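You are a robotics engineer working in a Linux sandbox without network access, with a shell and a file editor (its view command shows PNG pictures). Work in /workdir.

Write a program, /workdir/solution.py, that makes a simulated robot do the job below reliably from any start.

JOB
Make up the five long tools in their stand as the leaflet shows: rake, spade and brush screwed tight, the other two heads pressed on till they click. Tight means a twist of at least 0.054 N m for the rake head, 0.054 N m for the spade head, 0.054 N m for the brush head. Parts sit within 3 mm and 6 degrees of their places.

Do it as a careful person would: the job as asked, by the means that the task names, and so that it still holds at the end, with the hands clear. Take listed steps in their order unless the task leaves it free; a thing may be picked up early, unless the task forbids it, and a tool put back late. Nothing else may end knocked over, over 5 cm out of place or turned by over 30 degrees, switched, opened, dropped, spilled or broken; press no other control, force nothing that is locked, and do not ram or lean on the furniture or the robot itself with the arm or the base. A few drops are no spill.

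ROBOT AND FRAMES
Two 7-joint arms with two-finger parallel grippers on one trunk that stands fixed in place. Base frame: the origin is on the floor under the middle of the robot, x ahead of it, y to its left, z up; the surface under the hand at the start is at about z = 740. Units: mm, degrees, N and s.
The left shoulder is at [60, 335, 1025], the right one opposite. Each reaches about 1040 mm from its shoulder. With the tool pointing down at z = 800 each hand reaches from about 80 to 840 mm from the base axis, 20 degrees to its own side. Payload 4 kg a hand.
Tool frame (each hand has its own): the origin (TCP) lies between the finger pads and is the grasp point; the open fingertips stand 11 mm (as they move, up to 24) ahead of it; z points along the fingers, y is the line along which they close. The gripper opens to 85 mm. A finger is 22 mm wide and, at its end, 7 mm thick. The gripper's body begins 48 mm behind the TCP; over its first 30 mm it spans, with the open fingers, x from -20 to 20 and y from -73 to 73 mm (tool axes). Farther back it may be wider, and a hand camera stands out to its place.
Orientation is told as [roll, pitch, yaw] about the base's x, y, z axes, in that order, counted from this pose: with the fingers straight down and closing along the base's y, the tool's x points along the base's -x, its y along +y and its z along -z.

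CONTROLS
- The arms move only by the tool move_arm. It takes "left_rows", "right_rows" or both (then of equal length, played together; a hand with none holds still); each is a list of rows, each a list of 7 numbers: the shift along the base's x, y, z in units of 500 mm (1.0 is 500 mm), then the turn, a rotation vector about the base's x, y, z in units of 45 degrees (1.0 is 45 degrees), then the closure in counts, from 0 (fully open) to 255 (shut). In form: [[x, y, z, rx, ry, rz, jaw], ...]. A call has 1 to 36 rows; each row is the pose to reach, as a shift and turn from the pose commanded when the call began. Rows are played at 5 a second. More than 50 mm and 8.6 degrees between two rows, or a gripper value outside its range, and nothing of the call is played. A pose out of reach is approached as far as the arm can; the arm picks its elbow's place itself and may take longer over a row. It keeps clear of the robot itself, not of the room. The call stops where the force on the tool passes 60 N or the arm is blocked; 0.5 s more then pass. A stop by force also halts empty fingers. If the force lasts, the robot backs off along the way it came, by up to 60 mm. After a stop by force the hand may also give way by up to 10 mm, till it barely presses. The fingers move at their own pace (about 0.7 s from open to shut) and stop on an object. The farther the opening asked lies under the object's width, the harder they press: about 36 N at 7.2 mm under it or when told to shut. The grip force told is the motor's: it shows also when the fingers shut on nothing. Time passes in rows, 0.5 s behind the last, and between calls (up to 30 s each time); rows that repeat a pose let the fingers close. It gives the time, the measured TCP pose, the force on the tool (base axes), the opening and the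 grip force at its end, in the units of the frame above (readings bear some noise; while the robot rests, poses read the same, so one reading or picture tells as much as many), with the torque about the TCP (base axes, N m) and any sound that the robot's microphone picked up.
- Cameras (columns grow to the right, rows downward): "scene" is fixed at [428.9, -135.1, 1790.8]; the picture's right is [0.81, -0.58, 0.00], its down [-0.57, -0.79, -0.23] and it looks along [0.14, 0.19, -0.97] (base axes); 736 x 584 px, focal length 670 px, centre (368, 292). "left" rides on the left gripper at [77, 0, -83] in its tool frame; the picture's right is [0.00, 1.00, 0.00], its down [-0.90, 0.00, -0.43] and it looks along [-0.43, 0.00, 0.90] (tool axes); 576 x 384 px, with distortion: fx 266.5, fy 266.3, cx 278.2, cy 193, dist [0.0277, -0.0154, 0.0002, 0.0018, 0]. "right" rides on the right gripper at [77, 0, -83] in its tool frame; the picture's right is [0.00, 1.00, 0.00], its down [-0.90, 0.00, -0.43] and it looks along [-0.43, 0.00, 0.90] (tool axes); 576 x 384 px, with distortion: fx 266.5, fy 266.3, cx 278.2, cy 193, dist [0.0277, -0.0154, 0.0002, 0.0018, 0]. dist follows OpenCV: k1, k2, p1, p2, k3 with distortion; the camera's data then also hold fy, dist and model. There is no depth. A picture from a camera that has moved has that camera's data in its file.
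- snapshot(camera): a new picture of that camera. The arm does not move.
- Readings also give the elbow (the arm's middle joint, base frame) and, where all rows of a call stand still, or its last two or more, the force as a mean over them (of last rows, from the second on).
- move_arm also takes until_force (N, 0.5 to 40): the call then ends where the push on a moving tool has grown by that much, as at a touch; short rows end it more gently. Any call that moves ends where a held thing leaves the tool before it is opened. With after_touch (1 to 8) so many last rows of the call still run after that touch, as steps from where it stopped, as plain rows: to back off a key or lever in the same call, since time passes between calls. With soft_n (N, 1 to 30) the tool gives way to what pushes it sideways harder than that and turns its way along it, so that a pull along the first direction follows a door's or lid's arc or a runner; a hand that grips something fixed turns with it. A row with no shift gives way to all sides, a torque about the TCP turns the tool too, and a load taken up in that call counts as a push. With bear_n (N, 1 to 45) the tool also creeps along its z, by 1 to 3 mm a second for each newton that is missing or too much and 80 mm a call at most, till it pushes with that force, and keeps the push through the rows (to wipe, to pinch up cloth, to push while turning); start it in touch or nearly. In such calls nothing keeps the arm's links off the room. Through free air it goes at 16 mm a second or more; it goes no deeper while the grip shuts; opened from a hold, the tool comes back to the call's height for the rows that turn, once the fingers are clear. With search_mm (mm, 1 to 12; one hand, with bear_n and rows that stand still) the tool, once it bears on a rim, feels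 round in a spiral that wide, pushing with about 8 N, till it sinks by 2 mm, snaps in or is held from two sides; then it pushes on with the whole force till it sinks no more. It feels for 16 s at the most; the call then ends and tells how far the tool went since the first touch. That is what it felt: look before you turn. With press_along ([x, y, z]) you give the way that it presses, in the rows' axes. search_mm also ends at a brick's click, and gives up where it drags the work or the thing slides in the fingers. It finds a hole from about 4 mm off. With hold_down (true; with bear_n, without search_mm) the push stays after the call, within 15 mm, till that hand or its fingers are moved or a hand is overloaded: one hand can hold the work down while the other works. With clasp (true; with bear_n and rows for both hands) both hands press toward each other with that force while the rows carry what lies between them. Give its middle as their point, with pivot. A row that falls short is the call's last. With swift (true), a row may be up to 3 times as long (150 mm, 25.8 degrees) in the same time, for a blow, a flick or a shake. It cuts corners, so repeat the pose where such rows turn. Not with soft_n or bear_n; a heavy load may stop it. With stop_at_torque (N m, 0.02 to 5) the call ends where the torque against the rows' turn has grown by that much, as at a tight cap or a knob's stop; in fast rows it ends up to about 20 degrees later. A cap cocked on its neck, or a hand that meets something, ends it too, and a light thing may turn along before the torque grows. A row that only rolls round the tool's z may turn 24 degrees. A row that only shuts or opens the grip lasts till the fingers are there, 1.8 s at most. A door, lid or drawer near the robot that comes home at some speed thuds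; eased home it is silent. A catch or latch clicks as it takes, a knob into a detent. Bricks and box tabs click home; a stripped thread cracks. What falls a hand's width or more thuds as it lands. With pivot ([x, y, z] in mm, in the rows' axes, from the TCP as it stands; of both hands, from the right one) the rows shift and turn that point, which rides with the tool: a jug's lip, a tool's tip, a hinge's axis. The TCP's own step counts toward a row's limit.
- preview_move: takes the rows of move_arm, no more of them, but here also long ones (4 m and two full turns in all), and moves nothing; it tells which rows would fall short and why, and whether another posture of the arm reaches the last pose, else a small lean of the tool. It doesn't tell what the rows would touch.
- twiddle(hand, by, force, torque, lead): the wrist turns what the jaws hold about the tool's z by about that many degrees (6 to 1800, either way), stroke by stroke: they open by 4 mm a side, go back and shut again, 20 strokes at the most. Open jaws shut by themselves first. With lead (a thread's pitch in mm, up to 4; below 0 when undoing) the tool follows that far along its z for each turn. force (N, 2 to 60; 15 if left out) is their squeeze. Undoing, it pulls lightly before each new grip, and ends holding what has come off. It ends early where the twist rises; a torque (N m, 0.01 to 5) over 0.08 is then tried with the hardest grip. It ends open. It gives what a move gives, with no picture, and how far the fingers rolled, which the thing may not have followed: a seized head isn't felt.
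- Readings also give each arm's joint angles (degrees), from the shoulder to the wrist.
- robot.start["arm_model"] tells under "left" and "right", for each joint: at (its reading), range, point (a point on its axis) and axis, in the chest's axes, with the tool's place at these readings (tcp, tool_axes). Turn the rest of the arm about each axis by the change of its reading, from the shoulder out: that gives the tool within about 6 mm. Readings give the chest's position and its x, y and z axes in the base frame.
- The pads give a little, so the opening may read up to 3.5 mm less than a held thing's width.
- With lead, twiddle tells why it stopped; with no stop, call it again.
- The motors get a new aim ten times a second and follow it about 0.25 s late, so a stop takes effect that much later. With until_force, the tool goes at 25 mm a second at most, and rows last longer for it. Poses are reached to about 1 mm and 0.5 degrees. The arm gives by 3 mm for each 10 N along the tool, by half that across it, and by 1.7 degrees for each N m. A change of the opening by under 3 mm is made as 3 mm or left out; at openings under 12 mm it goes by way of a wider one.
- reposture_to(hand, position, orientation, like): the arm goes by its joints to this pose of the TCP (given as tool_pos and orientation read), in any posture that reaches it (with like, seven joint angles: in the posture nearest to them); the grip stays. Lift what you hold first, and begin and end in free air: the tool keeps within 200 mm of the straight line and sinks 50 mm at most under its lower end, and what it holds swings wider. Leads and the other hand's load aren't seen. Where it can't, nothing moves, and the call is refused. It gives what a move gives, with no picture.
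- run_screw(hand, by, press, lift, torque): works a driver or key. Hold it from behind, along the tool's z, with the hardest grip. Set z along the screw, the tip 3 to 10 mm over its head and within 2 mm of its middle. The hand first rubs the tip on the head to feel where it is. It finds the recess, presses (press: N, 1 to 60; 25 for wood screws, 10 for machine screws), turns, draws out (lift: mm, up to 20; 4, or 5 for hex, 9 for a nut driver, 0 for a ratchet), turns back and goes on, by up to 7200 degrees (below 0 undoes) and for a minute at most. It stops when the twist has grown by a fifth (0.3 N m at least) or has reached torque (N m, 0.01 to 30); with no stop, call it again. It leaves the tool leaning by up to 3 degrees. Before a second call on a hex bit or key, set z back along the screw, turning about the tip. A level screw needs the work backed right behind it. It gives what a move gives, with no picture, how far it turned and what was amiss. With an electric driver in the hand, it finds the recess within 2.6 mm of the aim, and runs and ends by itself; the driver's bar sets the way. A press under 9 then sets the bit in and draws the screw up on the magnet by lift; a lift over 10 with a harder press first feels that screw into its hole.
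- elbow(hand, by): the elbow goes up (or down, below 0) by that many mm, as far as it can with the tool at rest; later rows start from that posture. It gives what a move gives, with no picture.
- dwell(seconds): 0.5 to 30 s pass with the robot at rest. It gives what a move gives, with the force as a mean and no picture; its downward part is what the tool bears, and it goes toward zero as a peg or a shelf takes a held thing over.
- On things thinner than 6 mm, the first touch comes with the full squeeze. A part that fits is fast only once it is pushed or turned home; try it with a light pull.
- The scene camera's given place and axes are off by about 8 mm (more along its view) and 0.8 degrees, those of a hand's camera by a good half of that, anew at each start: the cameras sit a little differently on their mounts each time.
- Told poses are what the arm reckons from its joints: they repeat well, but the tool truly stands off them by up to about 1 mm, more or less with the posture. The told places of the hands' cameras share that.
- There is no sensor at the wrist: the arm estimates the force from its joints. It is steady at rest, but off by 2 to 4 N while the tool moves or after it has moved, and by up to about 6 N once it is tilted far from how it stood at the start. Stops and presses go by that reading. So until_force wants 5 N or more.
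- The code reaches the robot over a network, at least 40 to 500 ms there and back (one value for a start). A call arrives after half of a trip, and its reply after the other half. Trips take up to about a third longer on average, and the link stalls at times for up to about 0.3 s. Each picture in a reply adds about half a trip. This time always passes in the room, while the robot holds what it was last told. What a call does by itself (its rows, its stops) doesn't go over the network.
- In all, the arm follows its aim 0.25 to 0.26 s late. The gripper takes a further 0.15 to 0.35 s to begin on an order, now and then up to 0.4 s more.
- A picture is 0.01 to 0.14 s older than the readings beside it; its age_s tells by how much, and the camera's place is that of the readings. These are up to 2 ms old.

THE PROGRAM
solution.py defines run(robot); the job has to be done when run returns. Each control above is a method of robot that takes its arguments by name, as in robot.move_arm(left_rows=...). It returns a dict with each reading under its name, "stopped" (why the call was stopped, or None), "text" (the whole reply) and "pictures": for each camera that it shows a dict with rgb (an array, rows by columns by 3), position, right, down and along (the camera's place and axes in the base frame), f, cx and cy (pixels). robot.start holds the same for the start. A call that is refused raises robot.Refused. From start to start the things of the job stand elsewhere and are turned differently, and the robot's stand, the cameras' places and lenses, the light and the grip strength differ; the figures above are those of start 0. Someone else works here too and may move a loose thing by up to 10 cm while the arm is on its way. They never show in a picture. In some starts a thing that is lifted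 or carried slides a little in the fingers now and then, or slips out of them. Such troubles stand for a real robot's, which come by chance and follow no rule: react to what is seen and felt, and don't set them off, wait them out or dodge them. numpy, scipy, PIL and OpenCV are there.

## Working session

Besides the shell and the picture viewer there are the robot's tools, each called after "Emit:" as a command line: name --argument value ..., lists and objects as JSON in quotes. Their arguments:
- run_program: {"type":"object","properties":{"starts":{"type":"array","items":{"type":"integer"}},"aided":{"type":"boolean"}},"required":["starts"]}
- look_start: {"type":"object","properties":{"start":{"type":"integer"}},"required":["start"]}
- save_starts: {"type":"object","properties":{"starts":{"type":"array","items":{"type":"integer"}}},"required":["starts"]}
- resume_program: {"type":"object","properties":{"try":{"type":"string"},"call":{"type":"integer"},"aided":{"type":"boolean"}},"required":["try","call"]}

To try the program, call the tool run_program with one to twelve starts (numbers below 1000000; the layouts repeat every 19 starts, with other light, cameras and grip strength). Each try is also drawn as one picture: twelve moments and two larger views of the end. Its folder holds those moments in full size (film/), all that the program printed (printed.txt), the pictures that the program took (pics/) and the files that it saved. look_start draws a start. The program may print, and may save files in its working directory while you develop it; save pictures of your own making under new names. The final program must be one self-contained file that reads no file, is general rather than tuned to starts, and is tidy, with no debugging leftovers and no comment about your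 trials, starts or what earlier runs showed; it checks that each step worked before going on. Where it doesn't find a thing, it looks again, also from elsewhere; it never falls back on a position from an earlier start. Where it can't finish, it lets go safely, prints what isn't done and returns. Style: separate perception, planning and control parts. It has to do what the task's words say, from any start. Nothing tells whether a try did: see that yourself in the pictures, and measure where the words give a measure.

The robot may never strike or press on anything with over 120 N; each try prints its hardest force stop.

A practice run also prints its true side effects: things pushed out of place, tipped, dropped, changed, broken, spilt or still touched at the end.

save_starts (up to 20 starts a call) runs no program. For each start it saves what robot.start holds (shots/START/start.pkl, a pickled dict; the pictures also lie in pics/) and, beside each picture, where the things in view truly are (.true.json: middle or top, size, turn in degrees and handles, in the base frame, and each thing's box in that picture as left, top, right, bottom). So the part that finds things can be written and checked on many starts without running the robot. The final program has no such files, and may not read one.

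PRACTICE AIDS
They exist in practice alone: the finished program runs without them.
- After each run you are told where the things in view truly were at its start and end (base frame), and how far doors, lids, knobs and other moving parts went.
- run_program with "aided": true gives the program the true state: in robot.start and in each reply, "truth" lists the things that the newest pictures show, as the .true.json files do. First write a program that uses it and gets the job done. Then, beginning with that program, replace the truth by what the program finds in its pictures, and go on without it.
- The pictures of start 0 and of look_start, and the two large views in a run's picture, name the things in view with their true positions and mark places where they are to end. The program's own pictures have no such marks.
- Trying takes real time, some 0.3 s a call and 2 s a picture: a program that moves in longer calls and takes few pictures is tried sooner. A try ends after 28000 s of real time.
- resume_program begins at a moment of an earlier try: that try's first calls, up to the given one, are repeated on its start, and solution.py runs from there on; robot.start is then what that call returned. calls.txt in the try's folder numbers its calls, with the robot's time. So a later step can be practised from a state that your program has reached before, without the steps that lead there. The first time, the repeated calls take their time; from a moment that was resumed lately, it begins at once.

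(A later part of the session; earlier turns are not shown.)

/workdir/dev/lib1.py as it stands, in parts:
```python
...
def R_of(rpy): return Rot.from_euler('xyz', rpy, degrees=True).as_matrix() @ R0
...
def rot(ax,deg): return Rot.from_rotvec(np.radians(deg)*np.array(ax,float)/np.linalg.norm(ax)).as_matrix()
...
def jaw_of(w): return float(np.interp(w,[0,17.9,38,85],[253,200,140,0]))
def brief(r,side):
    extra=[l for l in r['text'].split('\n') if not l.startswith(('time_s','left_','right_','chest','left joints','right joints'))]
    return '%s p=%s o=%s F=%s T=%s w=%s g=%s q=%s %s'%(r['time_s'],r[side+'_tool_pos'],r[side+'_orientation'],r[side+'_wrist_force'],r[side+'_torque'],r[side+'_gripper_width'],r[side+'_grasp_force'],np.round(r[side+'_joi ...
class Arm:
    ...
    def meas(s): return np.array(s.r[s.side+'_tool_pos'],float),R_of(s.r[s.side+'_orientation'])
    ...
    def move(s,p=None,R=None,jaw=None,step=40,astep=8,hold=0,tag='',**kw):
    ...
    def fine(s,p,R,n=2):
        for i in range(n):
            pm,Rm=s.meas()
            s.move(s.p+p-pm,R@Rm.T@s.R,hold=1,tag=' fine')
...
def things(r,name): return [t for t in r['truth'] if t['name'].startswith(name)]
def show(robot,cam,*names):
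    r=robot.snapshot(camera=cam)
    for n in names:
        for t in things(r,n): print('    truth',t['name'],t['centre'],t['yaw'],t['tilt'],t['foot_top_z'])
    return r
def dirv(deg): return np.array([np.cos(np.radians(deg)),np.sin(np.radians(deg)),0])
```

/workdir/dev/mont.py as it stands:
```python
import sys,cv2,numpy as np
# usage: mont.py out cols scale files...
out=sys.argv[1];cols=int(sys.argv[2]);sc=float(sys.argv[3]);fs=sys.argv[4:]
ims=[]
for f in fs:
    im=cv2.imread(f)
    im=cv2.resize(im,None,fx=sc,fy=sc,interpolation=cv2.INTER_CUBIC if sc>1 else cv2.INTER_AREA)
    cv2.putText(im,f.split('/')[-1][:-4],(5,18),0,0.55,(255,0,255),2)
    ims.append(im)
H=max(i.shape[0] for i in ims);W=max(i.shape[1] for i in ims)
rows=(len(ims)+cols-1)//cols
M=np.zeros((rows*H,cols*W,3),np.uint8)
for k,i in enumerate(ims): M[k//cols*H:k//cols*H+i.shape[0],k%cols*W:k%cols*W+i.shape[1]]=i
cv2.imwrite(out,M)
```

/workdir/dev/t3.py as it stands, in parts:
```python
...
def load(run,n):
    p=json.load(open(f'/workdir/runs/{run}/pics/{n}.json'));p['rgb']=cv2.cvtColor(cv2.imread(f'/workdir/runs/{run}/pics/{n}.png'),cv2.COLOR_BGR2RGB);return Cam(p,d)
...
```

```bash
cd /workdir; head -64 runs/006_start0/printed.txt | cut -c1-260
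```

```text
 [ 400.  420. 1050.] 2.7 p=[400.3, 420.4, 1049.7] o=[-0.1, -0.2, 0.0] F=[-0.2, -0.6, 0.5] T=[0.17, 0.0, -0.01] w=85.1 g=0.1 q=[-70, 18, -72, 97, 18, 77, 175] 
 [ 520. -100.  950.] 5.8 p=[520.5, -100.2, 949.7] o=[-0.1, -0.1, -90.3] F=[-1.1, 2.3, 0.4] T=[-0.35, -0.3, 0.0] w=85.1 g=0.0 q=[8, 36, -31, 80, 19, 70, 48] 
 [ 520. -100.  950.] 8.7 p=[520.2, -99.9, 949.8] o=[-0.2, -0.1, -175.2] F=[0.4, 0.1, 0.9] T=[-0.12, -0.04, 0.08] w=85.1 g=0.0 q=[20, 33, -10, 80, 5, 68, -26] 
red [529.2 -35.5 812.2] 10.7 p=[529.1, -35.1, 812.0] o=[-0.3, -12.0, 176.1] F=[-0.8, 0.8, 0.6] T=[-0.09, -0.12, 0.07] w=25.3 g=0.2 q=[24, 54, -9, 68, 0, 69, -34] 
 [529.2 -35.5 762.2] 12.2 p=[529.2, -35.6, 765.7] o=[-0.2, -11.9, 176.0] F=[-1.8, 1.9, 8.1] T=[-0.32, -0.19, 0.07] w=25.5 g=1.0 q=[24, 58, -9, 69, 1, 64, -34] 
 [529.2 -35.5 762.2] 13.8 p=[530.2, -35.6, 765.9] o=[-0.1, -11.6, 175.9] F=[2.0, 1.2, 8.0] T=[-0.24, 0.12, 0.06] w=16.1 g=35.9 q=[24, 57, -9, 69, 1, 63, -34] 
    truth red tool handle [540.0, -37.0, 748.0] -94.0 90 [740.0, 756.0]
 [529.2 -35.5 822.2] 15.4 p=[529.8, -35.3, 822.8] o=[0.0, -11.9, 175.9] F=[-0.1, 2.5, 1.7] T=[-0.36, -0.1, 0.01] w=16.1 g=35.9 q=[24, 53, -9, 67, 1, 70, -35] 
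 [520.   78.6 900. ] 19.7 p=[520.4, 78.4, 900.0] o=[0.2, 77.7, 174.5] F=[0.7, 1.0, 0.3] T=[0.1, 0.09, -0.25] w=16.1 g=35.4 q=[95, 63, 39, 103, 82, 43, -158] 
 [647.9  78.6 866.3] 21.2 p=[647.9, 78.8, 866.0] o=[0.4, 77.8, 174.5] F=[0.5, 1.4, 0.3] T=[0.04, 0.11, -0.06] w=16.1 g=36.3 q=[80, 71, 41, 89, 88, 37, -158] 
 [697.9  78.6 856.3] 22.5 p=[697.8, 79.1, 855.9] o=[0.7, 77.8, 174.8] F=[0.8, 1.8, -0.3] T=[0.18, 0.14, -0.21] w=16.1 g=36.1 q=[75, 74, 42, 82, 88, 34, -156] 
 fine [698.   78.1 855.7] 23.6 p=[698.3, 78.7, 856.1] o=[-1.5, 78.0, 172.6] F=[-0.1, 1.4, -0.7] T=[0.22, -0.05, -0.07] w=16.1 g=36.0 q=[75, 74, 42, 82, 88, 34, -156] 
 fine [697.6  78.1 854.9] 24.7 p=[697.6, 77.9, 855.0] o=[-0.3, 78.4, 173.7] F=[2.2, 0.3, 0.0] T=[0.22, 0.14, -0.08] w=16.1 g=35.5 q=[75, 74, 42, 82, 88, 34, -157] 
    truth red tool handle [715.0, 76.0, 865.0] -96.0 0 [785.0, 945.0]
insert [697.6  78.1 809.9] 28.8 p=[697.7, 77.6, 819.7] o=[-0.2, 78.5, 173.8] F=[-0.1, 2.0, 0.3] T=[0.12, -0.12, -0.22] w=16.1 g=35.6 q=[74, 79, 41, 80, 88, 35, -159] ["stopped in row 15 (right hand): the force on the tool changed by as much as was asked; the c
    truth red tool handle [715.0, 76.0, 830.0] -96.0 0 [750.0, 910.0]
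 [697.7  77.6 819.7] 30.5 p=[697.5, 78.0, 819.4] o=[-0.3, 78.5, 173.8] F=[-0.7, 2.3, -0.2] T=[0.15, -0.11, -0.17] w=30.8 g=0.1 q=[74, 79, 41, 80, 88, 35, -159] 
 [628.1  84.8 834.7] 32.0 p=[627.8, 85.5, 835.0] o=[1.3, 78.2, 175.5] F=[0.2, 1.7, 1.2] T=[0.21, 0.08, 0.04] w=30.8 g=0.0 q=[82, 74, 40, 89, 87, 39, -161] 
    truth red tool handle [715.0, 76.0, 830.0] -96.0 0 [750.0, 910.0]
    truth tool stand [697.0, -33.0, 761.0] -96.0 0 [740.0, 782.0]
 [520.   78.6 930. ] 34.0 p=[519.3, 79.1, 930.1] o=[1.5, 78.2, 175.8] F=[0.1, 1.6, 0.6] T=[0.06, 0.06, -0.02] w=30.8 g=0.0 q=[94, 58, 38, 103, 83, 46, -155] 
 [500.   78.6 900. ] 36.7 p=[500.0, 79.5, 900.7] o=[0.0, -0.1, -179.7] F=[-1.8, 2.8, -0.7] T=[-0.4, -0.24, -0.04] w=30.8 g=0.0 q=[31, 49, -27, 62, 21, 73, -55] 
yellow [518.2 100.9 812.2] 38.1 p=[518.1, 101.6, 812.6] o=[-0.2, -12.2, -175.5] F=[-1.8, 2.8, 1.1] T=[-0.4, -0.39, 0.09] w=26.0 g=0.1 q=[32, 67, -28, 41, 17, 84, -44] 
 [518.2 100.9 762.2] 39.6 p=[518.3, 102.3, 765.6] o=[-0.2, -11.9, -175.6] F=[-1.5, 0.9, 6.7] T=[-0.29, -0.23, -0.03] w=26.0 g=1.4 q=[32, 70, -27, 44, 18, 79, -44] 
 [518.2 100.9 762.2] 40.9 p=[519.3, 102.1, 766.1] o=[-0.1, -12.1, -175.7] F=[1.1, 0.9, 6.7] T=[-0.15, 0.09, 0.11] w=16.1 g=35.9 q=[32, 70, -27, 43, 18, 79, -44] 
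    truth yellow tool handle [528.0, 103.0, 748.0] -85.0 90 [740.0, 756.0]
 [518.2 100.9 822.2] 42.5 p=[517.8, 101.0, 822.0] o=[0.0, -12.3, -175.7] F=[-0.3, 2.2, -1.6] T=[-0.32, 0.0, 0.03] w=16.1 g=36.4 q=[31, 67, -29, 41, 18, 86, -45] 
 [520.   24.6 900. ] 46.0 p=[520.3, 25.3, 899.9] o=[0.4, 77.7, 175.1] F=[1.0, 1.4, 0.1] T=[0.24, 0.12, -0.1] w=16.1 g=36.2 q=[91, 59, 35, 113, 96, 46, -172] 
 [641.5  24.6 866.3] 47.5 p=[641.8, 25.5, 866.0] o=[0.9, 77.8, 175.2] F=[0.2, 1.5, -0.1] T=[0.09, -0.04, -0.25] w=16.1 g=35.5 q=[77, 67, 37, 100, 104, 40, -173] 
 [691.5  24.6 856.3] 48.8 p=[691.6, 25.3, 855.5] o=[1.1, 77.7, 175.4] F=[1.1, 1.3, 0.6] T=[0.17, 0.13, -0.01] w=16.1 g=35.4 q=[72, 70, 38, 92, 105, 37, -171] 
 fine [691.5  23.8 856.1] 49.9 p=[691.4, 24.8, 855.7] o=[-0.9, 77.9, 173.4] F=[0.6, 2.3, -0.7] T=[0.07, -0.03, 0.0] w=16.1 g=35.7 q=[72, 70, 38, 93, 106, 38, -172] 
 fine [691.6  23.6 855.8] 51.1 p=[691.7, 24.8, 855.2] o=[0.0, 78.4, 173.8] F=[1.1, 1.7, 0.5] T=[0.12, 0.09, -0.14] w=16.1 g=35.5 q=[72, 71, 38, 92, 104, 38, -171] 
    truth yellow tool handle [709.0, 22.0, 865.0] -96.0 1 [785.0, 945.0]
insert [691.6  23.6 810.8] 55.1 p=[691.7, 23.2, 820.2] o=[1.5, 78.4, 175.5] F=[0.5, -0.2, 2.4] T=[0.15, 0.17, -0.13] w=16.1 g=36.0 q=[71, 75, 36, 90, 105, 40, -174] ["stopped in row 15 (right hand): the force on the tool changed by as much as was asked; the co
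    truth yellow tool handle [709.0, 21.0, 830.0] -96.0 1 [750.0, 910.0]
 [691.7  23.2 820.2] 56.7 p=[690.9, 24.2, 820.1] o=[0.3, 77.9, 174.3] F=[0.6, 1.4, -0.8] T=[0.18, -0.03, -0.17] w=30.8 g=0.0 q=[71, 74, 36, 90, 105, 40, -174] 
 [622.1  30.4 835.2] 58.2 p=[621.6, 31.0, 834.9] o=[0.2, 77.9, 174.2] F=[0.4, 1.3, 0.3] T=[0.14, 0.06, -0.1] w=30.8 g=0.0 q=[79, 71, 35, 99, 101, 43, -174] 
    truth yellow tool handle [710.0, 21.0, 830.0] -96.0 0 [750.0, 910.0]
    truth tool stand [697.0, -33.0, 761.0] -96.0 0 [740.0, 782.0]
 [520.   24.6 930. ] 60.2 p=[519.2, 25.5, 930.4] o=[0.1, 77.8, 174.1] F=[1.8, 1.0, -0.4] T=[0.2, 0.05, -0.04] w=30.8 g=0.0 q=[91, 55, 34, 113, 94, 48, -166] 
 [500.   24.6 900. ] 63.3 p=[499.3, 25.7, 900.3] o=[0.0, -0.4, 179.9] F=[-0.6, 1.6, 0.1] T=[-0.13, -0.04, 0.01] w=30.8 g=0.0 q=[24, 45, -29, 72, 22, 69, -54] 
green [509.2 -82.9 812.2] 64.9 p=[508.8, -82.0, 812.0] o=[-0.1, -12.2, 177.9] F=[0.3, 2.2, 1.3] T=[-0.34, -0.03, 0.04] w=26.0 g=0.0 q=[10, 53, -31, 77, 19, 66, -43] 
 [509.2 -82.9 762.2] 66.4 p=[508.9, -81.5, 765.6] o=[0.1, -12.1, 177.9] F=[-2.5, 0.9, 8.9] T=[-0.29, -0.06, 0.17] w=26.0 g=0.5 q=[11, 57, -29, 78, 20, 61, -43] 
 [509.2 -82.9 762.2] 68.1 p=[509.5, -80.4, 766.1] o=[-0.1, -12.1, 178.1] F=[-1.7, 2.6, 8.9] T=[-0.39, -0.03, 0.07] w=16.1 g=29.2 q=[11, 57, -29, 78, 20, 61, -43] 
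    truth green tool handle [521.0, -81.0, 748.0] -92.0 90 [740.0, 756.0]
 [509.2 -82.9 822.2] 69.7 p=[508.7, -81.8, 822.6] o=[-0.1, -12.1, 178.0] F=[-0.2, 2.6, 0.0] T=[-0.27, -0.07, 0.12] w=16.1 g=29.0 q=[10, 52, -30, 76, 18, 67, -42] 
 [520.  -28.5 900. ] 73.8 p=[520.0, -26.8, 899.9] o=[-2.4, 77.7, 171.8] F=[0.0, 0.9, -0.2] T=[0.18, 0.05, -0.06] w=16.1 g=28.8 q=[68, 53, 5, 121, 108, 72, -176] 
 [636.1 -28.5 865.4] 75.3 p=[636.1, -27.4, 865.0] o=[-1.8, 77.6, 172.3] F=[0.4, -0.2, -0.5] T=[0.03, 0.01, 0.13] w=16.1 g=28.4 q=[57, 60, 9, 108, 119, 64, -173] 
 [686.1 -28.5 855.4] 76.6 p=[685.7, -27.7, 854.6] o=[-1.6, 77.7, 172.5] F=[1.1, 0.4, 1.1] T=[0.13, 0.25, 0.0] w=16.1 g=28.8 q=[52, 62, 10, 101, 122, 61, -170] 
 fine [686.5 -29.2 855.2] 77.7 p=[685.8, -27.7, 854.8] o=[1.3, 77.9, 175.4] F=[0.6, 0.9, 1.1] T=[0.17, 0.27, -0.19] w=16.1 g=28.4 q=[52, 63, 10, 101, 121, 61, -170] 
 fine [686.8 -30.  854.7] 78.8 p=[686.5, -29.1, 854.7] o=[-0.6, 78.1, 173.4] F=[0.5, 1.8, 0.4] T=[0.13, 0.11, -0.28] w=16.1 g=28.9 q=[52, 63, 10, 101, 122, 61, -171] 
    truth green tool handle [704.0, -31.0, 866.0] -96.0 0 [786.0, 946.0]
insert [686.8 -30.  809.7] 80.9 p=[686.9, -28.9, 850.4] o=[-1.0, 78.1, 173.1] F=[1.2, 1.7, -0.5] T=[0.09, -0.12, -0.15] w=16.1 g=28.7 q=[53, 63, 11, 101, 122, 61, -171] ["stopped in row 5 (right hand): the force on the tool changed by as much as was asked; the
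    truth green tool handle [705.0, -31.0, 862.0] -96.0 0 [782.0, 942.0]
 [686.9 -28.9 850.4] 82.6 p=[686.8, -29.0, 850.2] o=[-0.8, 78.1, 173.3] F=[1.4, 1.5, -1.1] T=[0.08, -0.11, -0.13] w=29.9 g=0.1 q=[53, 63, 11, 101, 122, 61, -171] 
 [617.3 -21.7 865.4] 84.1 p=[617.0, -21.8, 865.5] o=[-1.1, 78.1, 173.0] F=[0.9, 2.1, 0.1] T=[0.1, 0.03, -0.22] w=29.9 g=0.0 q=[59, 60, 8, 109, 117, 66, -173] 
    truth green tool handle [636.0, -29.0, 835.0] -92.0 54 [781.0, 888.0]
    truth tool stand [697.0, -33.0, 761.0] -96.0 0 [740.0, 782.0]
 [520.  -28.5 930. ] 85.7 p=[519.4, -28.8, 929.7] o=[-1.0, 78.0, 173.2] F=[0.6, 1.4, 1.5] T=[0.07, 0.26, -0.08] w=29.9 g=0.1 q=[68, 48, 5, 122, 107, 72, -172] 
 [500.  -28.5 900. ] 89.0 p=[500.3, -28.4, 900.1] o=[-0.4, -0.1, -179.9] F=[1.4, 1.4, -1.2] T=[-0.13, 0.28, 0.05] w=29.9 g=0.0 q=[12, 44, -41, 80, 30, 67, -56] 
blue [522.3  57.8 812.2] 90.5 p=[521.9, 58.2, 811.7] o=[-0.1, -12.1, -174.8] F=[0.1, 3.3, -0.7] T=[-0.45, -0.07, 0.1] w=26.0 g=0.0 q=[24, 66, -39, 51, 27, 81, -47] 
 [522.3  57.8 762.2] 92.0 p=[522.1, 57.9, 765.5] o=[-0.1, -11.9, -174.9] F=[-2.6, 1.3, 7.5] T=[-0.35, -0.3, 0.0] w=26.0 g=1.0 q=[23, 69, -39, 53, 30, 76, -48] 
 [522.3  57.8 762.2] 93.5 p=[523.3, 58.2, 766.2] o=[-0.2, -11.7, -174.9] F=[-0.5, 1.4, 7.0] T=[-0.29, -0.29, 0.02] w=16.1 g=35.8 q=[23, 69, -39, 52, 30, 76, -48] 
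    truth blue tool handle [533.0, 59.0, 748.0] -85.0 90 [740.0, 756.0]
```

View /workdir/runs/006_start0/film.png

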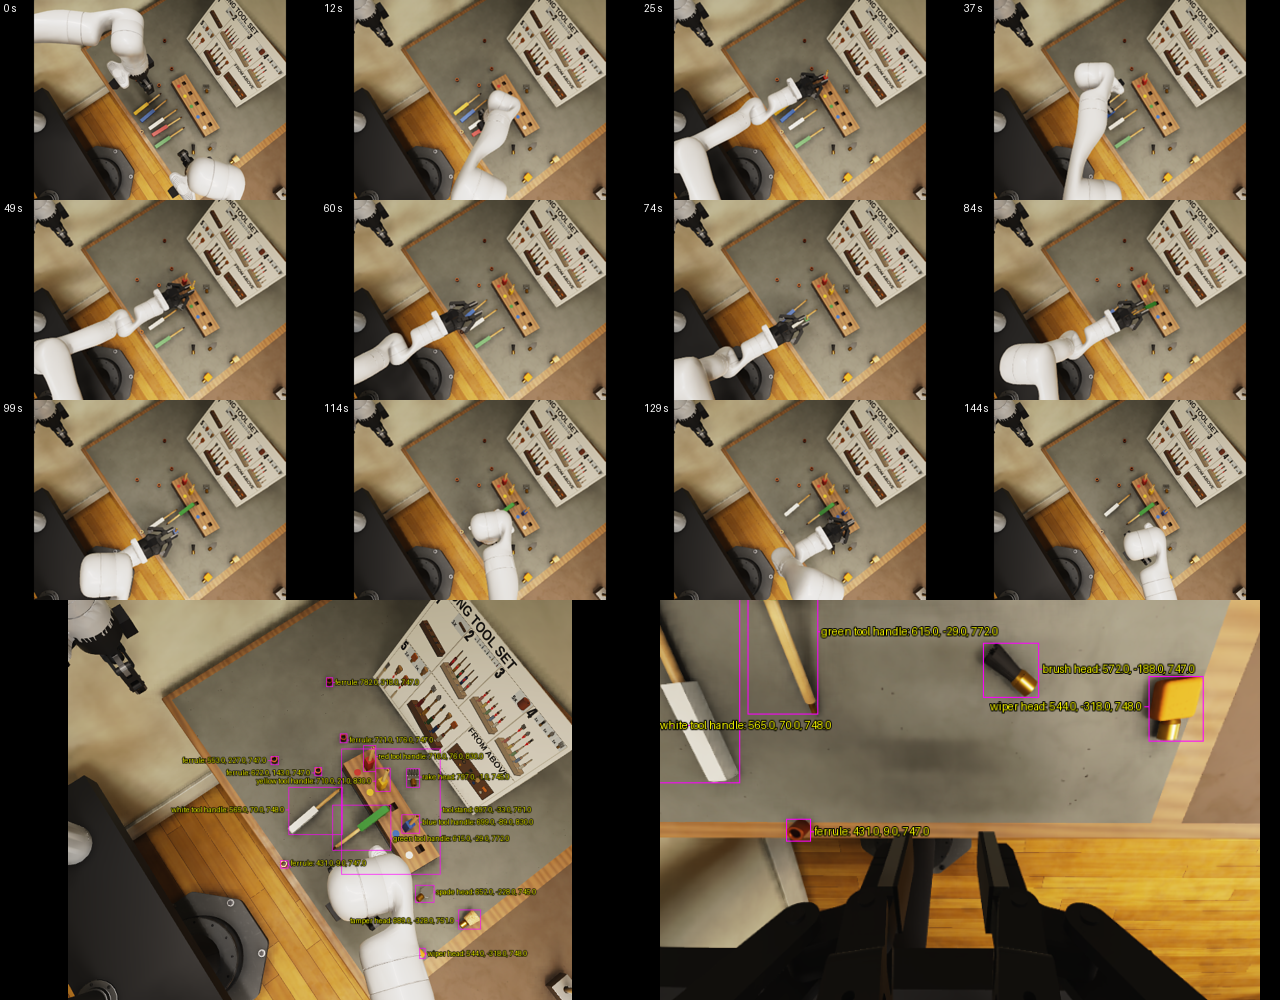

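```bash
cd /workdir; cat dev/lib1.py > solution.py; cat >> solution.py <<'E'
def run(robot):
    L=Arm(robot,'left'); A=Arm(robot,'right')
    L.move(R=R_of([0,0,90]));L.move([400,420,1050],R_of([0,0,175]))
    sc=np.array([697,-32.06,781]);sy=-95.87;ex=dirv(sy);ey=dirv(sy+90)
    A.move([520,-100,950],R_of([0,0,-90])); A.move(R=R_of([0,0,-175]))
    A.verbose=False
    for col,k in (('red',0),('yellow',1),('blue',3),('white',4),('green',2)):
        t=things(show(robot,'scene',col)if 0 else robot.start,col)[0]
        lean=12
        for it in range(2):
            ax=dirv(t['yaw']+90); c=np.array(t['centre'])+[0,0.7,-1]
            R=R_of([0,-lean,t['yaw']+90+180])
            g=c-ax*14
            p=g-R[:,2]*20
            A.move(p+[0,0,70],R,jaw=jaw_of(25),tag=col)
            t=things(show(robot,'right',col),col)[0]
        A.move(p,step=20,hold=1)
        A.move(jaw=255)
        pm,Rm=A.meas(); butt=Rm.T@(c-ax*80-pm); butt[1]=0
        A.move(p+[0,0,60],step=20)
        Rf=R_of([0,90-lean,sy+90+180])
        h=sc+ex*(k-2)*55+ey*8
        pf=h-Rf@butt
        A.move([520,pf[1],900],Rf)
        A.move(pf+[-50,0,15])
        A.move(pf+[0,0,5],step=20)
        A.fine(pf+[0,0,4],Rf,1)
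        show(robot,'right',col)
        r=A.move(A.p+[0,0,-45],step=3,until_force=8,tag='insert');print(r['stopped'],brief(r,'right'))
        show(robot,'right',col)
        if col=='green': break
        A.move(jaw=jaw_of(30))
        A.move(A.p-ey*70+[0,0,15],step=20)
        A.move([520,pf[1],930])
        A.move([500,pf[1],900],R_of([0,0,180]))
    A.verbose=True
    for i in range(5):
        A.move(A.p+[-20,5,0],step=5,hold=2)
        show(robot,'right','green','tool stand')
    A.move(R=rot(Z,6)@A.R,astep=2,hold=2)
    show(robot,'right','green','tool stand')
    A.move(jaw=jaw_of(30))
    A.move(A.p-ey*70+[0,0,15],step=20)
    show(robot,'right','')
E
```

```text
(no output)
```

Emit:
run_program --starts '[0]' --aided true

```text
start 0: the program ran to its end; ended at 162 s after 105 calls; force stops 0; side effects: none; picture: runs/007_start0/film.png
truly, at the start (base frame, mm): tool stand middle [697.0, -33.0, 761.0], turned -96.0 degrees; red tool handle middle [540.0, -37.0, 748.0], turned -94.0 degrees; ferrule middle [721.0, 176.0, 747.0], turned -27.0 degrees; yellow tool handle middle [529.0, 101.0, 748.0], turned -86.0 degrees; ferrule middle [782.0, 318.0, 747.0], turned -53.0 degrees; green tool handle middle [520.0, -84.0, 748.0], turned -92.0 degrees; ferrule middle [431.0, 9.0, 747.0], turned -123.0 degrees; blue tool handle middle [533.0, 58.0, 748.0], turned -85.0 degrees; ferrule middle [622.0, 143.0, 747.0], turned -64.0 degrees; white tool handle middle [545.0, 0.0, 748.0], turned -90.0 degrees; ferrule middle [553.0, 227.0, 747.0], turned 42.0 degrees; rake head middle [797.0, -1.0, 745.0], turned 146.0 degrees; spade head middle [652.0, -228.0, 745.0], turned 94.0 degrees; brush head middle [572.0, -188.0, 747.0],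 turned 147.0 degrees; tamper head middle [689.0, -328.0, 751.0], turned 179.0 degrees; wiper head middle [544.0, -318.0, 748.0], turned 98.0 degrees
truly, at the end (base frame, mm): tool stand middle [605.0, -11.0, 761.0], turned -95.0 degrees; red tool handle middle [623.0, 98.0, 830.0], turned -95.0 degrees; ferrule middle [721.0, 176.0, 747.0], turned -27.0 degrees; yellow tool handle middle [618.0, 43.0, 830.0], turned -96.0 degrees; ferrule middle [782.0, 318.0, 747.0], turned -53.0 degrees; green tool handle middle [613.0, -12.0, 830.0], turned -95.0 degrees; ferrule middle [431.0, 9.0, 747.0], turned -123.0 degrees; blue tool handle middle [608.0, -66.0, 830.0], turned -95.0 degrees; ferrule middle [622.0, 143.0, 747.0], turned -64.0 degrees; white tool handle middle [603.0, -121.0, 830.0], turned -95.0 degrees; ferrule middle [553.0, 227.0, 747.0], turned 42.0 degrees; rake head middle [797.0, -1.0, 745.0], turned 146.0 degrees; spade head middle [652.0, -227.0, 745.0], turned 94.0 degrees; brush head middle [572.0, -188.0, 747.0], turned 147.0 degrees; tamper head middle [689.0, -328.0, 751.0], turned 179.0 degrees; wiper head middle [544.0, -318.0, 748.0], turned 98.0 degrees
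=16.1 g=35.7 q=[33, 72, -28, 104, 132, 94, -157] 
    truth green tool handle [648.0, -21.0, 831.0] -96.0 3 [751.0, 912.0]
    truth tool stand [643.0, -21.0, 761.0] -95.0 0 [740.0, 782.0]
 [609.1 -14.4 820.3] 152.8 p=[609.1, -14.0, 820.4] o=[1.4, 78.5, 175.1] F=[9.2, -1.5, 2.6] T=[0.03, 0.1, -0.19] w=16.1 g=35.5 q=[35, 72, -29, 105, 130, 97, -158] 
    truth green tool handle [628.0, -16.0, 831.0] -96.0 3 [751.0, 912.0]
    truth tool stand [623.0, -16.0, 761.0] -95.0 0 [740.0, 783.0]
 [589.1  -9.4 820.3] 155.3 p=[589.9, -8.7, 820.7] o=[0.6, 78.7, 174.4] F=[10.8, -0.5, 1.8] T=[0.14, -0.06, -0.15] w=16.1 g=35.6 q=[36, 72, -30, 106, 128, 99, -160] 
    truth green tool handle [609.0, -11.0, 832.0] -96.0 3 [751.0, 912.0]
    truth tool stand [605.0, -11.0, 762.0] -95.0 1 [740.0, 783.0]
 [589.1  -9.4 820.3] 157.5 p=[589.7, -10.4, 820.3] o=[1.0, 78.5, 179.8] F=[8.3, -3.5, 1.4] T=[-0.02, -0.08, -0.56] w=16.3 g=35.6 q=[35, 72, -28, 111, 134, 98, -162] 
    truth green tool handle [609.0, -10.0, 831.0] -94.0 3 [751.0, 912.0]
    truth tool stand [605.0, -11.0, 762.0] -95.0 1 [740.0, 783.0]
 [589.1  -9.4 820.3] 160.0 p=[590.9, -10.4, 819.8] o=[-0.2, 78.1, 178.2] F=[0.5, 0.8, 0.6] T=[0.1, 0.13, -0.04] w=29.9 g=0.0 q=[35, 72, -28, 111, 133, 98, -161] 
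 [519.5  -2.2 835.3] 161.6 p=[515.0, 1.6, 834.0] o=[-0.4, 78.0, 179.6] F=[1.7, 2.1, -0.4] T=[0.18, -0.05, -0.13] w=29.9 g=0.0 q=[41, 71, -33, 118, 126, 106, -166] 
    truth tool stand [605.0, -11.0, 761.0] -95.0 0 [740.0, 782.0]
    truth red tool handle [623.0, 98.0, 830.0] -95.0 0 [750.0, 910.0]
    truth ferrule [721.0, 176.0, 747.0] -27.0 0 [740.0, 755.0]
    truth yellow tool handle [618.0, 43.0, 830.0] -96.0 0 [750.0, 910.0]
    truth ferrule [782.0, 318.0, 747.0] -53.0 0 [740.0, 755.0]
    truth green tool handle [613.0, -12.0, 830.0] -95.0 0 [750.0, 910.0]
    truth ferrule [431.0, 9.0, 747.0] -123.0 0 [740.0, 755.0]
    truth blue tool handle [608.0, -66.0, 830.0] -95.0 0 [750.0, 910.0]
    truth ferrule [622.0, 143.0, 747.0] -64.0 0 [740.0, 755.0]
    truth white tool handle [603.0, -121.0, 830.0] -95.0 0 [750.0, 910.0]
    truth ferrule [553.0, 227.0, 747.0] 42.0 0 [740.0, 755.0]
    truth rake head [797.0, -1.0, 745.0] 146.0 101 [734.0, 756.0]
    truth spade head [652.0, -227.0, 745.0] 94.0 99 [732.0, 757.0]
    truth brush head [572.0, -188.0, 747.0] 147.0 89 [738.0, 756.0]
    truth tamper head [689.0, -328.0, 751.0] 179.0 83 [735.0, 768.0]
    truth leaflet [962.0, 49.0, 873.0] -94.0 0 [740.0, 1005.0]
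```

```bash
cd /workdir; head -42 runs/007_start0/printed.txt | cut -c1-330; tail -22 runs/007_start0/calls.txt; python3 - <<'E'
import json,numpy as np
for s in range(19):
    t=json.load(open(f'/workdir/shots/{s}/pics/000_scene.true.json'))
    print(s,[ (x['centre'],x['yaw'],x['size']) for x in t['things'] if x['name']=='leaflet'], [x['name'] for x in t['things'] if x['name'].split()[-1] not in('handle','head','ferrule','stand')])
E
```

```text
 [ 529.1  124.2 1023.9] 3.0 p=[529.0, 124.3, 1023.7] o=[-0.1, 0.1, 90.3] F=[-0.3, -1.0, -0.6] T=[0.17, -0.09, 0.18] w=85.1 g=0.0 q=[16, 30, -14, 72, 7, 79, 61] 
 [ 400.  420. 1050.] 6.1 p=[400.0, 420.0, 1050.2] o=[0.0, -0.2, 175.2] F=[-0.6, -0.8, 0.2] T=[0.19, -0.13, 0.05] w=85.1 g=0.1 q=[-7, 7, 9, 99, -1, 75, 21] 
 [ 520. -100.  950.] 9.2 p=[520.4, -99.7, 949.9] o=[-0.1, -0.1, -90.2] F=[-0.4, 2.4, 0.0] T=[-0.4, -0.08, -0.01] w=85.1 g=0.0 q=[9, 36, -31, 79, 19, 70, 48] 
 [ 520. -100.  950.] 12.1 p=[520.3, -100.3, 949.7] o=[0.1, 0.0, -175.3] F=[-0.4, 1.0, 1.2] T=[-0.21, -0.1, 0.01] w=85.1 g=0.1 q=[21, 33, -10, 80, 6, 68, -26] 
    truth red tool handle [540.0, -37.0, 748.0] -94.0 90 [740.0, 756.0]
    truth red tool handle [540.0, -37.0, 748.0] -94.0 90 [740.0, 756.0]
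    truth red tool handle [715.0, 77.0, 866.0] -96.0 0 [786.0, 946.0]
stopped in row 15 (right hand): the force on the tool changed by as much as was asked; the commanded pose now lies on the row's line, as far along as the tool got 32.5 p=[697.4, 77.8, 819.8] o=[-0.6, 78.1, 173.7] F=[0.0, 0.8, 1.1] T=[0.11, 0.0, -0.2] w=16.1 g=35.8 q=[74, 78, 40, 80, 89, 36, -160] ["stopped in row 15 (right hand)
    truth red tool handle [715.0, 76.0, 830.0] -96.0 0 [750.0, 910.0]
    truth yellow tool handle [529.0, 101.0, 748.0] -86.0 90 [740.0, 756.0]
    truth yellow tool handle [529.0, 101.0, 748.0] -86.0 90 [740.0, 756.0]
    truth yellow tool handle [709.0, 22.0, 865.0] -96.0 0 [785.0, 945.0]
stopped in row 15 (right hand): the force on the tool changed by as much as was asked; the commanded pose now lies on the row's line, as far along as the tool got 59.1 p=[691.7, 23.1, 820.3] o=[0.1, 78.2, 174.3] F=[0.7, 0.9, 1.5] T=[0.12, -0.01, -0.01] w=16.1 g=35.7 q=[71, 75, 36, 91, 106, 40, -175] ["stopped in row 15 (right ha
    truth yellow tool handle [710.0, 21.0, 830.0] -96.0 0 [750.0, 910.0]
    truth blue tool handle [533.0, 58.0, 748.0] -85.0 90 [740.0, 756.0]
    truth blue tool handle [533.0, 58.0, 748.0] -85.0 90 [740.0, 756.0]
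    truth blue tool handle [698.0, -87.0, 865.0] -96.0 0 [785.0, 945.0]
stopped in row 5 (right hand): the force on the tool changed by as much as was asked; the commanded pose now lies on the row's line, as far along as the tool got 86.4 p=[679.8, -85.9, 850.3] o=[0.3, 78.3, 174.3] F=[-0.6, 0.7, 3.0] T=[0.04, 0.21, -0.07] w=16.1 g=35.8 q=[31, 63, -14, 108, 135, 81, -165] ["stopped in row 5 (right h
    truth blue tool handle [698.0, -88.0, 861.0] -96.0 0 [781.0, 941.0]
    truth white tool handle [545.0, 0.0, 748.0] -90.0 90 [740.0, 756.0]
    truth white tool handle [545.0, 0.0, 748.0] -90.0 90 [740.0, 756.0]
    truth white tool handle [692.0, -141.0, 864.0] -96.0 0 [784.0, 944.0]
stopped in row 14 (right hand): the force on the tool changed by as much as was asked; the commanded pose now lies on the row's line, as far along as the tool got 115.5 p=[675.3, -141.1, 819.0] o=[1.8, 78.2, 175.6] F=[0.9, -1.8, 2.7] T=[0.04, 0.26, 0.02] w=16.1 g=35.6 q=[18, 70, -23, 113, 145, 91, -163] ["stopped in row 14 (righ
    truth white tool handle [693.0, -143.0, 830.0] -96.0 1 [750.0, 910.0]
    truth green tool handle [520.0, -84.0, 748.0] -92.0 90 [740.0, 756.0]
    truth green tool handle [520.0, -84.0, 748.0] -92.0 90 [740.0, 756.0]
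    truth green tool handle [703.0, -33.0, 866.0] -96.0 0 [786.0, 947.0]
stopped in row 15 (right hand): the force on the tool changed by as much as was asked; the commanded pose now lies on the row's line, as far along as the tool got 143.0 p=[684.9, -31.7, 819.1] o=[0.5, 78.3, 174.6] F=[1.4, 0.7, 1.8] T=[0.13, 0.15, -0.29] w=16.1 g=35.6 q=[28, 72, -26, 98, 136, 87, -154] ["stopped in row 15 (right 
    truth green tool handle [704.0, -34.0, 830.0] -96.0 0 [750.0, 910.0]
 [664.9 -26.7 819.1] 145.5 p=[668.4, -28.1, 820.2] o=[0.2, 78.5, 174.3] F=[9.8, 0.0, 0.4] T=[0.2, 0.03, -0.13] w=16.1 g=36.1 q=[30, 72, -27, 100, 135, 89, -155] 
    truth green tool handle [688.0, -30.0, 831.0] -95.0 2 [751.0, 911.0]
    truth tool stand [682.0, -30.0, 761.0] -95.0 0 [740.0, 782.0]
 [644.9 -21.7 819.1] 147.9 p=[649.2, -23.5, 820.1] o=[0.6, 78.6, 174.7] F=[10.3, -0.6, 1.8] T=[0.27, 0.11, -0.03] w=16.1 g=35.8 q=[31, 72, -27, 102, 134, 92, -156] 
    truth green tool handle [668.0, -25.0, 831.0] -95.0 2 [751.0, 912.0]
    truth tool stand [663.0, -26.0, 761.0] -94.0 0 [740.0, 782.0]
 [624.9 -16.7 819.1] 150.4 p=[629.1, -19.4, 820.3] o=[0.9, 78.5, 174.6] F=[9.0, -2.5, 2.8] T=[0.12, 0.19, -0.14] w=16.1 g=35.7 q=[33, 72, -28, 104, 132, 94, -157] 
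    truth green tool handle [648.0, -21.0, 831.0] -96.0 3 [751.0, 912.0]
    truth tool stand [643.0, -21.0, 761.0] -95.0 0 [740.0, 782.0]
 [609.1 -14.4 820.3] 152.8 p=[609.1, -14.0, 820.4] o=[1.4, 78.5, 175.1] F=[9.2, -1.5, 2.6] T=[0.03, 0.1, -0.19] w=16.1 g=35.5 q=[35, 72, -29, 105, 130, 97, -158] 
    truth green tool handle [628.0, -16.0, 831.0] -96.0 3 [751.0, 912.0]
    truth tool stand [623.0, -16.0, 761.0] -95.0 0 [740.0, 783.0]
 [589.1  -9.4 820.3] 155.3 p=[589.9, -8.7, 820.7] o=[0.6, 78.7, 174.4] F=[10.8, -0.5, 1.8] T=[0.14, -0.06, -0.15] w=16.1 g=35.6 q=[36, 72, -30, 106, 128, 99, -160] 
84 135.1 s move_arm
85 136.4 s move_arm
86 137.8 s move_arm
87 138.9 s move_arm
88 139.1 s snapshot
89 143.0 s move_arm
90 143.2 s snapshot
91 145.5 s move_arm
92 145.7 s snapshot
93 147.9 s move_arm
94 148.1 s snapshot
95 150.4 s move_arm
96 150.6 s snapshot
97 152.8 s move_arm
98 153.0 s snapshot
99 155.3 s move_arm
100 155.5 s snapshot
101 157.5 s move_arm
102 157.8 s snapshot
103 160.0 s move_arm
104 161.6 s move_arm
105 161.8 s snapshot
0 [] []
1 [] []
2 [] []
3 [] []
4 [] []
5 [] []
6 [] []
7 [] []
8 [] []
9 [] []
10 [] []
11 [] []
12 [] []
13 [] []
14 [] []
15 [] []
16 [] []
17 [] []
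18 [] []
```

```bash
cd /workdir; cat dev/lib1.py > solution.py; cat >> solution.py <<'E'
def run(robot):
    L=Arm(robot,'left'); A=Arm(robot,'right'); A.jaw=jaw_of(30)
    print(robot.start.keys())
    A.move([450,-150,950]); A.move([500,-250,950],R_of([0,0,180]))
    tips={'red':[623,98],'yellow':[618,43],'green':[613,-12],'blue':[608,-66],'white':[603,-121]}
    fer=[[622,143],[553,227],[721,176],[782,318],[431,9]]
    th=38
    R=R_of([0,th,180]); corner=np.array([-11,0,24.])
    L.move([520,250,980],R)
    for (col,t),f in zip(tips.items(),fer):
        if col=='red':
            Rp=R_of([0,th,180-80])
        elif col=='green': Rp=R_of([0,th,180-45])
        else: Rp=R
        p=np.array([f[0],f[1],741.5])-Rp@corner
        L.verbose=False
        L.move([p[0],p[1],980],Rp,jaw=jaw_of(30))
        L.move(p+[0,0,30]); L.move(p,step=10,hold=1,); 
        L.verbose=True
        L.move(jaw=255); show(robot,'left')
        L.verbose=False
        L.move([p[0],p[1],980]); 
        q=np.array([t[0],t[1],917])-R@corner
        L.move(q+[0,0,30],R); L.move(q,step=10,hold=1); L.fine(q,R,1)
        r=show(robot,'left',col); print([x['centre'] for x in things(r,'ferr') if x['centre'][2]>800])
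        L.verbose=True
        L.move(L.p+[0,0,-90],step=4,until_force=8)
        r=show(robot,'left',col); print([x['centre'] for x in things(r,'ferr') if x['centre'][2]>800])
        L.verbose=False
        L.move(jaw=jaw_of(28)); L.move(L.p+[-50,0,20],step=20); L.move(L.p+[0,0,120])
    r=show(robot,'left','')
E
```

```text
(no output)
```

Emit:
resume_program --try "007_start0" --call 104 --aided true

```text
start 0: the program ran to its end; ended at 287 s after 79 calls; force stops 0; side effects: none; picture: runs/008_start0/film.png
truly, at the start (base frame, mm): tool stand middle [697.0, -33.0, 761.0], turned -96.0 degrees; red tool handle middle [540.0, -37.0, 748.0], turned -94.0 degrees; ferrule middle [721.0, 176.0, 747.0], turned -27.0 degrees; yellow tool handle middle [529.0, 101.0, 748.0], turned -86.0 degrees; ferrule middle [782.0, 318.0, 747.0], turned -53.0 degrees; green tool handle middle [520.0, -84.0, 748.0], turned -92.0 degrees; ferrule middle [431.0, 9.0, 747.0], turned -123.0 degrees; blue tool handle middle [533.0, 58.0, 748.0], turned -85.0 degrees; ferrule middle [622.0, 143.0, 747.0], turned -64.0 degrees; white tool handle middle [545.0, 0.0, 748.0], turned -90.0 degrees; ferrule middle [553.0, 227.0, 747.0], turned 42.0 degrees; rake head middle [797.0, -1.0, 745.0], turned 146.0 degrees; spade head middle [652.0, -228.0, 745.0], turned 94.0 degrees; brush head middle [572.0, -188.0, 747.0], turned 147.0 degrees; tamper head middle [689.0, -328.0, 751.0], turned 179.0 degrees; wiper head middle [544.0, -318.0, 748.0], turned 98.0 degrees
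truly, at the end (base frame, mm): tool stand middle [604.0, -14.0, 761.0], turned -95.0 degrees; red tool handle middle [622.0, 96.0, 830.0], turned -95.0 degrees; ferrule middle [612.0, -14.0, 837.0], turned 17.0 degrees; yellow tool handle middle [617.0, 41.0, 830.0], turned -95.0 degrees; ferrule middle [608.0, -68.0, 837.0], turned -58.0 degrees; green tool handle middle [612.0, -15.0, 830.0], turned -95.0 degrees; ferrule middle [603.0, -124.0, 837.0], turned -124.0 degrees; blue tool handle middle [608.0, -69.0, 830.0], turned -95.0 degrees; ferrule middle [596.0, 145.0, 747.0], turned -72.0 degrees; white tool handle middle [603.0, -124.0, 830.0], turned -95.0 degrees; ferrule middle [618.0, 41.0, 837.0], turned 49.0 degrees; rake head middle [797.0, -1.0, 745.0], turned 146.0 degrees; spade head middle [652.0, -227.0, 745.0], turned 94.0 degrees; brush head middle [572.0, -188.0, 747.0], turned 147.0 degrees; tamper head middle [689.0, -328.0, 751.0], turned 179.0 degrees; wiper head middle [544.0, -318.0, 748.0], turned 98.0 degrees
-0.05, 0.2] w=15.6 g=36.1 q=[1, 55, -1, 90, -23, -3, 22] ['hardest press of base, trunk or arm so far: 55 N', 'stops so far: 1']
    truth blue tool handle [608.0, -69.0, 830.0] -95.0 0 [750.0, 910.0]
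[[612.0, -14.0, 837.0], [608.0, -66.0, 923.0], [618.0, 41.0, 837.0]]
 [602.5 -67.4 853.4] 256.4 p=[602.3, -67.5, 857.0] o=[0.5, 38.0, -179.7] F=[0.3, -1.3, 6.1] T=[0.18, 0.35, 0.24] w=15.6 g=36.0 q=[73, 52, 45, 89, -16, 22, -38] ['hardest press of base, trunk or arm so far: 55 N', 'stops so far: 1']
    truth blue tool handle [609.0, -68.0, 830.0] -95.0 1 [750.0, 910.0]
[[612.0, -14.0, 837.0], [609.0, -67.0, 837.0], [618.0, 41.0, 837.0]]
 [424.9   9.  767.2] 268.6 p=[424.1, 8.3, 765.8] o=[-0.1, 38.0, -179.8] F=[0.9, -2.5, 6.3] T=[0.22, 0.19, 0.28] w=15.6 g=35.5 q=[93, 55, 45, 123, 6, -5, -74] ['hardest press of base, trunk or arm so far: 55 N', 'stops so far: 1']
    truth white tool handle [603.0, -124.0, 830.0] -95.0 0 [750.0, 910.0]
[[612.0, -14.0, 837.0], [608.0, -68.0, 837.0], [604.0, -120.0, 925.0], [618.0, 41.0, 837.0]]
 [ 597.6 -122.1  857.2] 281.2 p=[597.7, -121.9, 855.8] o=[-0.1, 38.1, 179.6] F=[-1.1, -1.7, 4.6] T=[0.19, -0.12, 0.26] w=15.6 g=35.4 q=[71, 54, 36, 79, 3, 28, -56] ['hardest press of base, trunk or arm so far: 55 N', 'stops so far: 1']
    truth white tool handle [604.0, -122.0, 830.0] -95.0 2 [750.0, 910.0]
[[612.0, -14.0, 837.0], [608.0, -68.0, 837.0], [604.0, -122.0, 838.0]]
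    truth tool stand [604.0, -14.0, 761.0] -95.0 0 [740.0, 782.0]
    truth red tool handle [622.0, 96.0, 830.0] -95.0 0 [750.0, 910.0]
    truth ferrule [612.0, -14.0, 837.0] 17.0 0 [830.0, 845.0]
    truth yellow tool handle [617.0, 41.0, 830.0] -95.0 0 [750.0, 910.0]
    truth ferrule [608.0, -68.0, 837.0] -58.0 0 [830.0, 845.0]
    truth green tool handle [612.0, -15.0, 830.0] -95.0 0 [750.0, 910.0]
    truth ferrule [603.0, -124.0, 837.0] -124.0 0 [830.0, 845.0]
    truth blue tool handle [608.0, -69.0, 830.0] -95.0 0 [750.0, 910.0]
    truth ferrule [596.0, 145.0, 747.0] -72.0 0 [740.0, 755.0]
    truth white tool handle [603.0, -124.0, 830.0] -95.0 0 [750.0, 910.0]
    truth ferrule [618.0, 41.0, 837.0] 49.0 0 [830.0, 845.0]
    truth rake head [797.0, -1.0, 745.0] 146.0 101 [734.0, 756.0]
    truth spade head [652.0, -227.0, 745.0] 94.0 99 [732.0, 757.0]
    truth brush head [572.0, -188.0, 747.0] 147.0 89 [738.0, 756.0]
    truth tamper head [689.0, -328.0, 751.0] 179.0 83 [735.0, 768.0]
    truth wiper head [544.0, -318.0, 748.0] 98.0 90 [740.0, 756.0]
```

```bash
cd /workdir; head -22 runs/008_start0/printed.txt | cut -c1-330;  f=($(ls runs/008_start0/pics/*.png | grep -v 000_)); echo ${#f[@]}; python3 dev/mont.py dev/a.png 3 1 ${f[@]:0:9}; tail -3 runs/008_start0/calls.txt
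```

```text
dict_keys(['stopped', 'text', 'time_s', 'left_tool_pos', 'left_orientation', 'left_wrist_force', 'left_torque', 'left_gripper_width', 'left_grasp_force', 'left_joint angles', 'left_elbow', 'right_tool_pos', 'right_orientation', 'right_wrist_force', 'right_torque', 'right_gripper_width', 'right_grasp_force', 'right_joint angles',
 [ 450. -150.  950.] 163.3 p=[472.7, -98.6, 912.3] o=[-0.4, 78.0, 179.6] F=[0.9, 1.6, -0.8] T=[0.12, -0.07, -0.14] w=29.9 g=0.0 q=[34, 64, -41, 141, 119, 117, -176] ['right hand out of reach, approached as far as the arm can: row 5 (row 5: joint 6, 7 at its end (1 is at the shoulder); short by 34.0 mm and 0.0 degrees)']
 [ 500. -250.  950.] 166.3 p=[499.5, -249.5, 949.8] o=[-0.5, 0.1, -179.5] F=[0.6, 2.2, 0.6] T=[-0.18, 0.16, -0.07] w=29.9 g=0.1 q=[-33, 57, -91, 93, 57, 88, -60] 
 [520. 250. 980.] 168.8 p=[519.7, 249.9, 979.8] o=[-0.1, 37.9, 179.8] F=[1.1, -2.0, -0.5] T=[0.47, 0.12, 0.23] w=85.1 g=0.1 q=[32, 7, 17, 127, 38, 12, -50] 
 [621.6 151.7 776.6] 178.3 p=[631.7, 151.9, 774.0] o=[-3.7, 38.9, 124.9] F=[7.1, 5.5, 19.1] T=[0.28, -0.12, 0.33] w=0.0 g=29.0 q=[-20, 56, -37, 106, 14, -2, 44] ['hardest press of base, trunk or arm so far: 55 N', 'stops so far: 1']
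    truth red tool handle [622.0, 95.0, 830.0] -95.0 0 [750.0, 910.0]
[]
 [616.2  97.7 853.8] 187.6 p=[617.0, 97.4, 935.4] o=[0.1, 38.3, -179.9] F=[1.6, -1.8, 0.4] T=[0.48, 0.1, 0.23] w=0.0 g=29.4 q=[54, 31, 32, 105, 10, 14, -40] ['hardest press of base, trunk or arm so far: 55 N', 'stops so far: 1', "stopped in row 5 (left hand): the force on the tool changed by as much as was asked; the commanded p
    truth red tool handle [622.0, 95.0, 830.0] -95.0 0 [750.0, 910.0]
[]
 [546.9 227.  767.2] 198.9 p=[546.5, 227.5, 766.6] o=[-0.1, 37.9, 179.9] F=[1.2, -1.3, -0.2] T=[0.38, 0.18, 0.25] w=16.1 g=36.2 q=[38, 47, 26, 133, 6, -32, -31] ['hardest press of base, trunk or arm so far: 55 N', 'stops so far: 1']
    truth yellow tool handle [617.0, 41.0, 830.0] -96.0 0 [750.0, 910.0]
[[619.0, 43.0, 923.0]]
 [611.8  43.1 852.6] 209.6 p=[612.4, 42.5, 926.6] o=[0.1, 38.2, 179.8] F=[0.6, -2.2, 1.0] T=[0.46, 0.01, 0.29] w=16.1 g=35.5 q=[62, 36, 37, 100, 3, 18, -40] ['hardest press of base, trunk or arm so far: 55 N', 'stops so far: 1', "stopped in row 7 (left hand): the force on the tool changed by as much as was asked; the commanded p
    truth yellow tool handle [618.0, 41.0, 830.0] -96.0 0 [750.0, 910.0]
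[[619.0, 43.0, 907.0]]
 [716.7 180.3 767.2] 221.1 p=[715.9, 180.8, 766.9] o=[0.1, 37.8, 135.5] F=[2.3, -0.8, 1.0] T=[0.43, 0.21, 0.09] w=16.1 g=35.5 q=[-18, 61, -34, 90, 6, 8, 46] ['hardest press of base, trunk or arm so far: 55 N', 'stops so far: 1']
    truth green tool handle [613.0, -14.0, 830.0] -95.0 0 [750.0, 910.0]
[[614.0, -12.0, 924.0], [618.0, 41.0, 837.0]]
 [607.  -13.  853.7] 230.9 p=[607.1, -13.2, 927.2] o=[-0.1, 38.2, 179.7] F=[1.6, -1.7, 1.8] T=[0.38, 0.27, 0.35] w=16.1 g=36.1 q=[70, 41, 42, 93, -4, 23, -38] ['hardest press of base, trunk or arm so far: 55 N', 'stops so far: 1', "stopped in row 7 (left hand): the force on the tool changed by as much as was asked; the commanded
    truth green tool handle [613.0, -15.0, 830.0] -95.0 0 [750.0, 910.0]
[[615.0, -13.0, 907.0], [618.0, 41.0, 837.0]]
16
181 284.8 s move_arm
182 286.2 s move_arm
183 286.4 s snapshot
```

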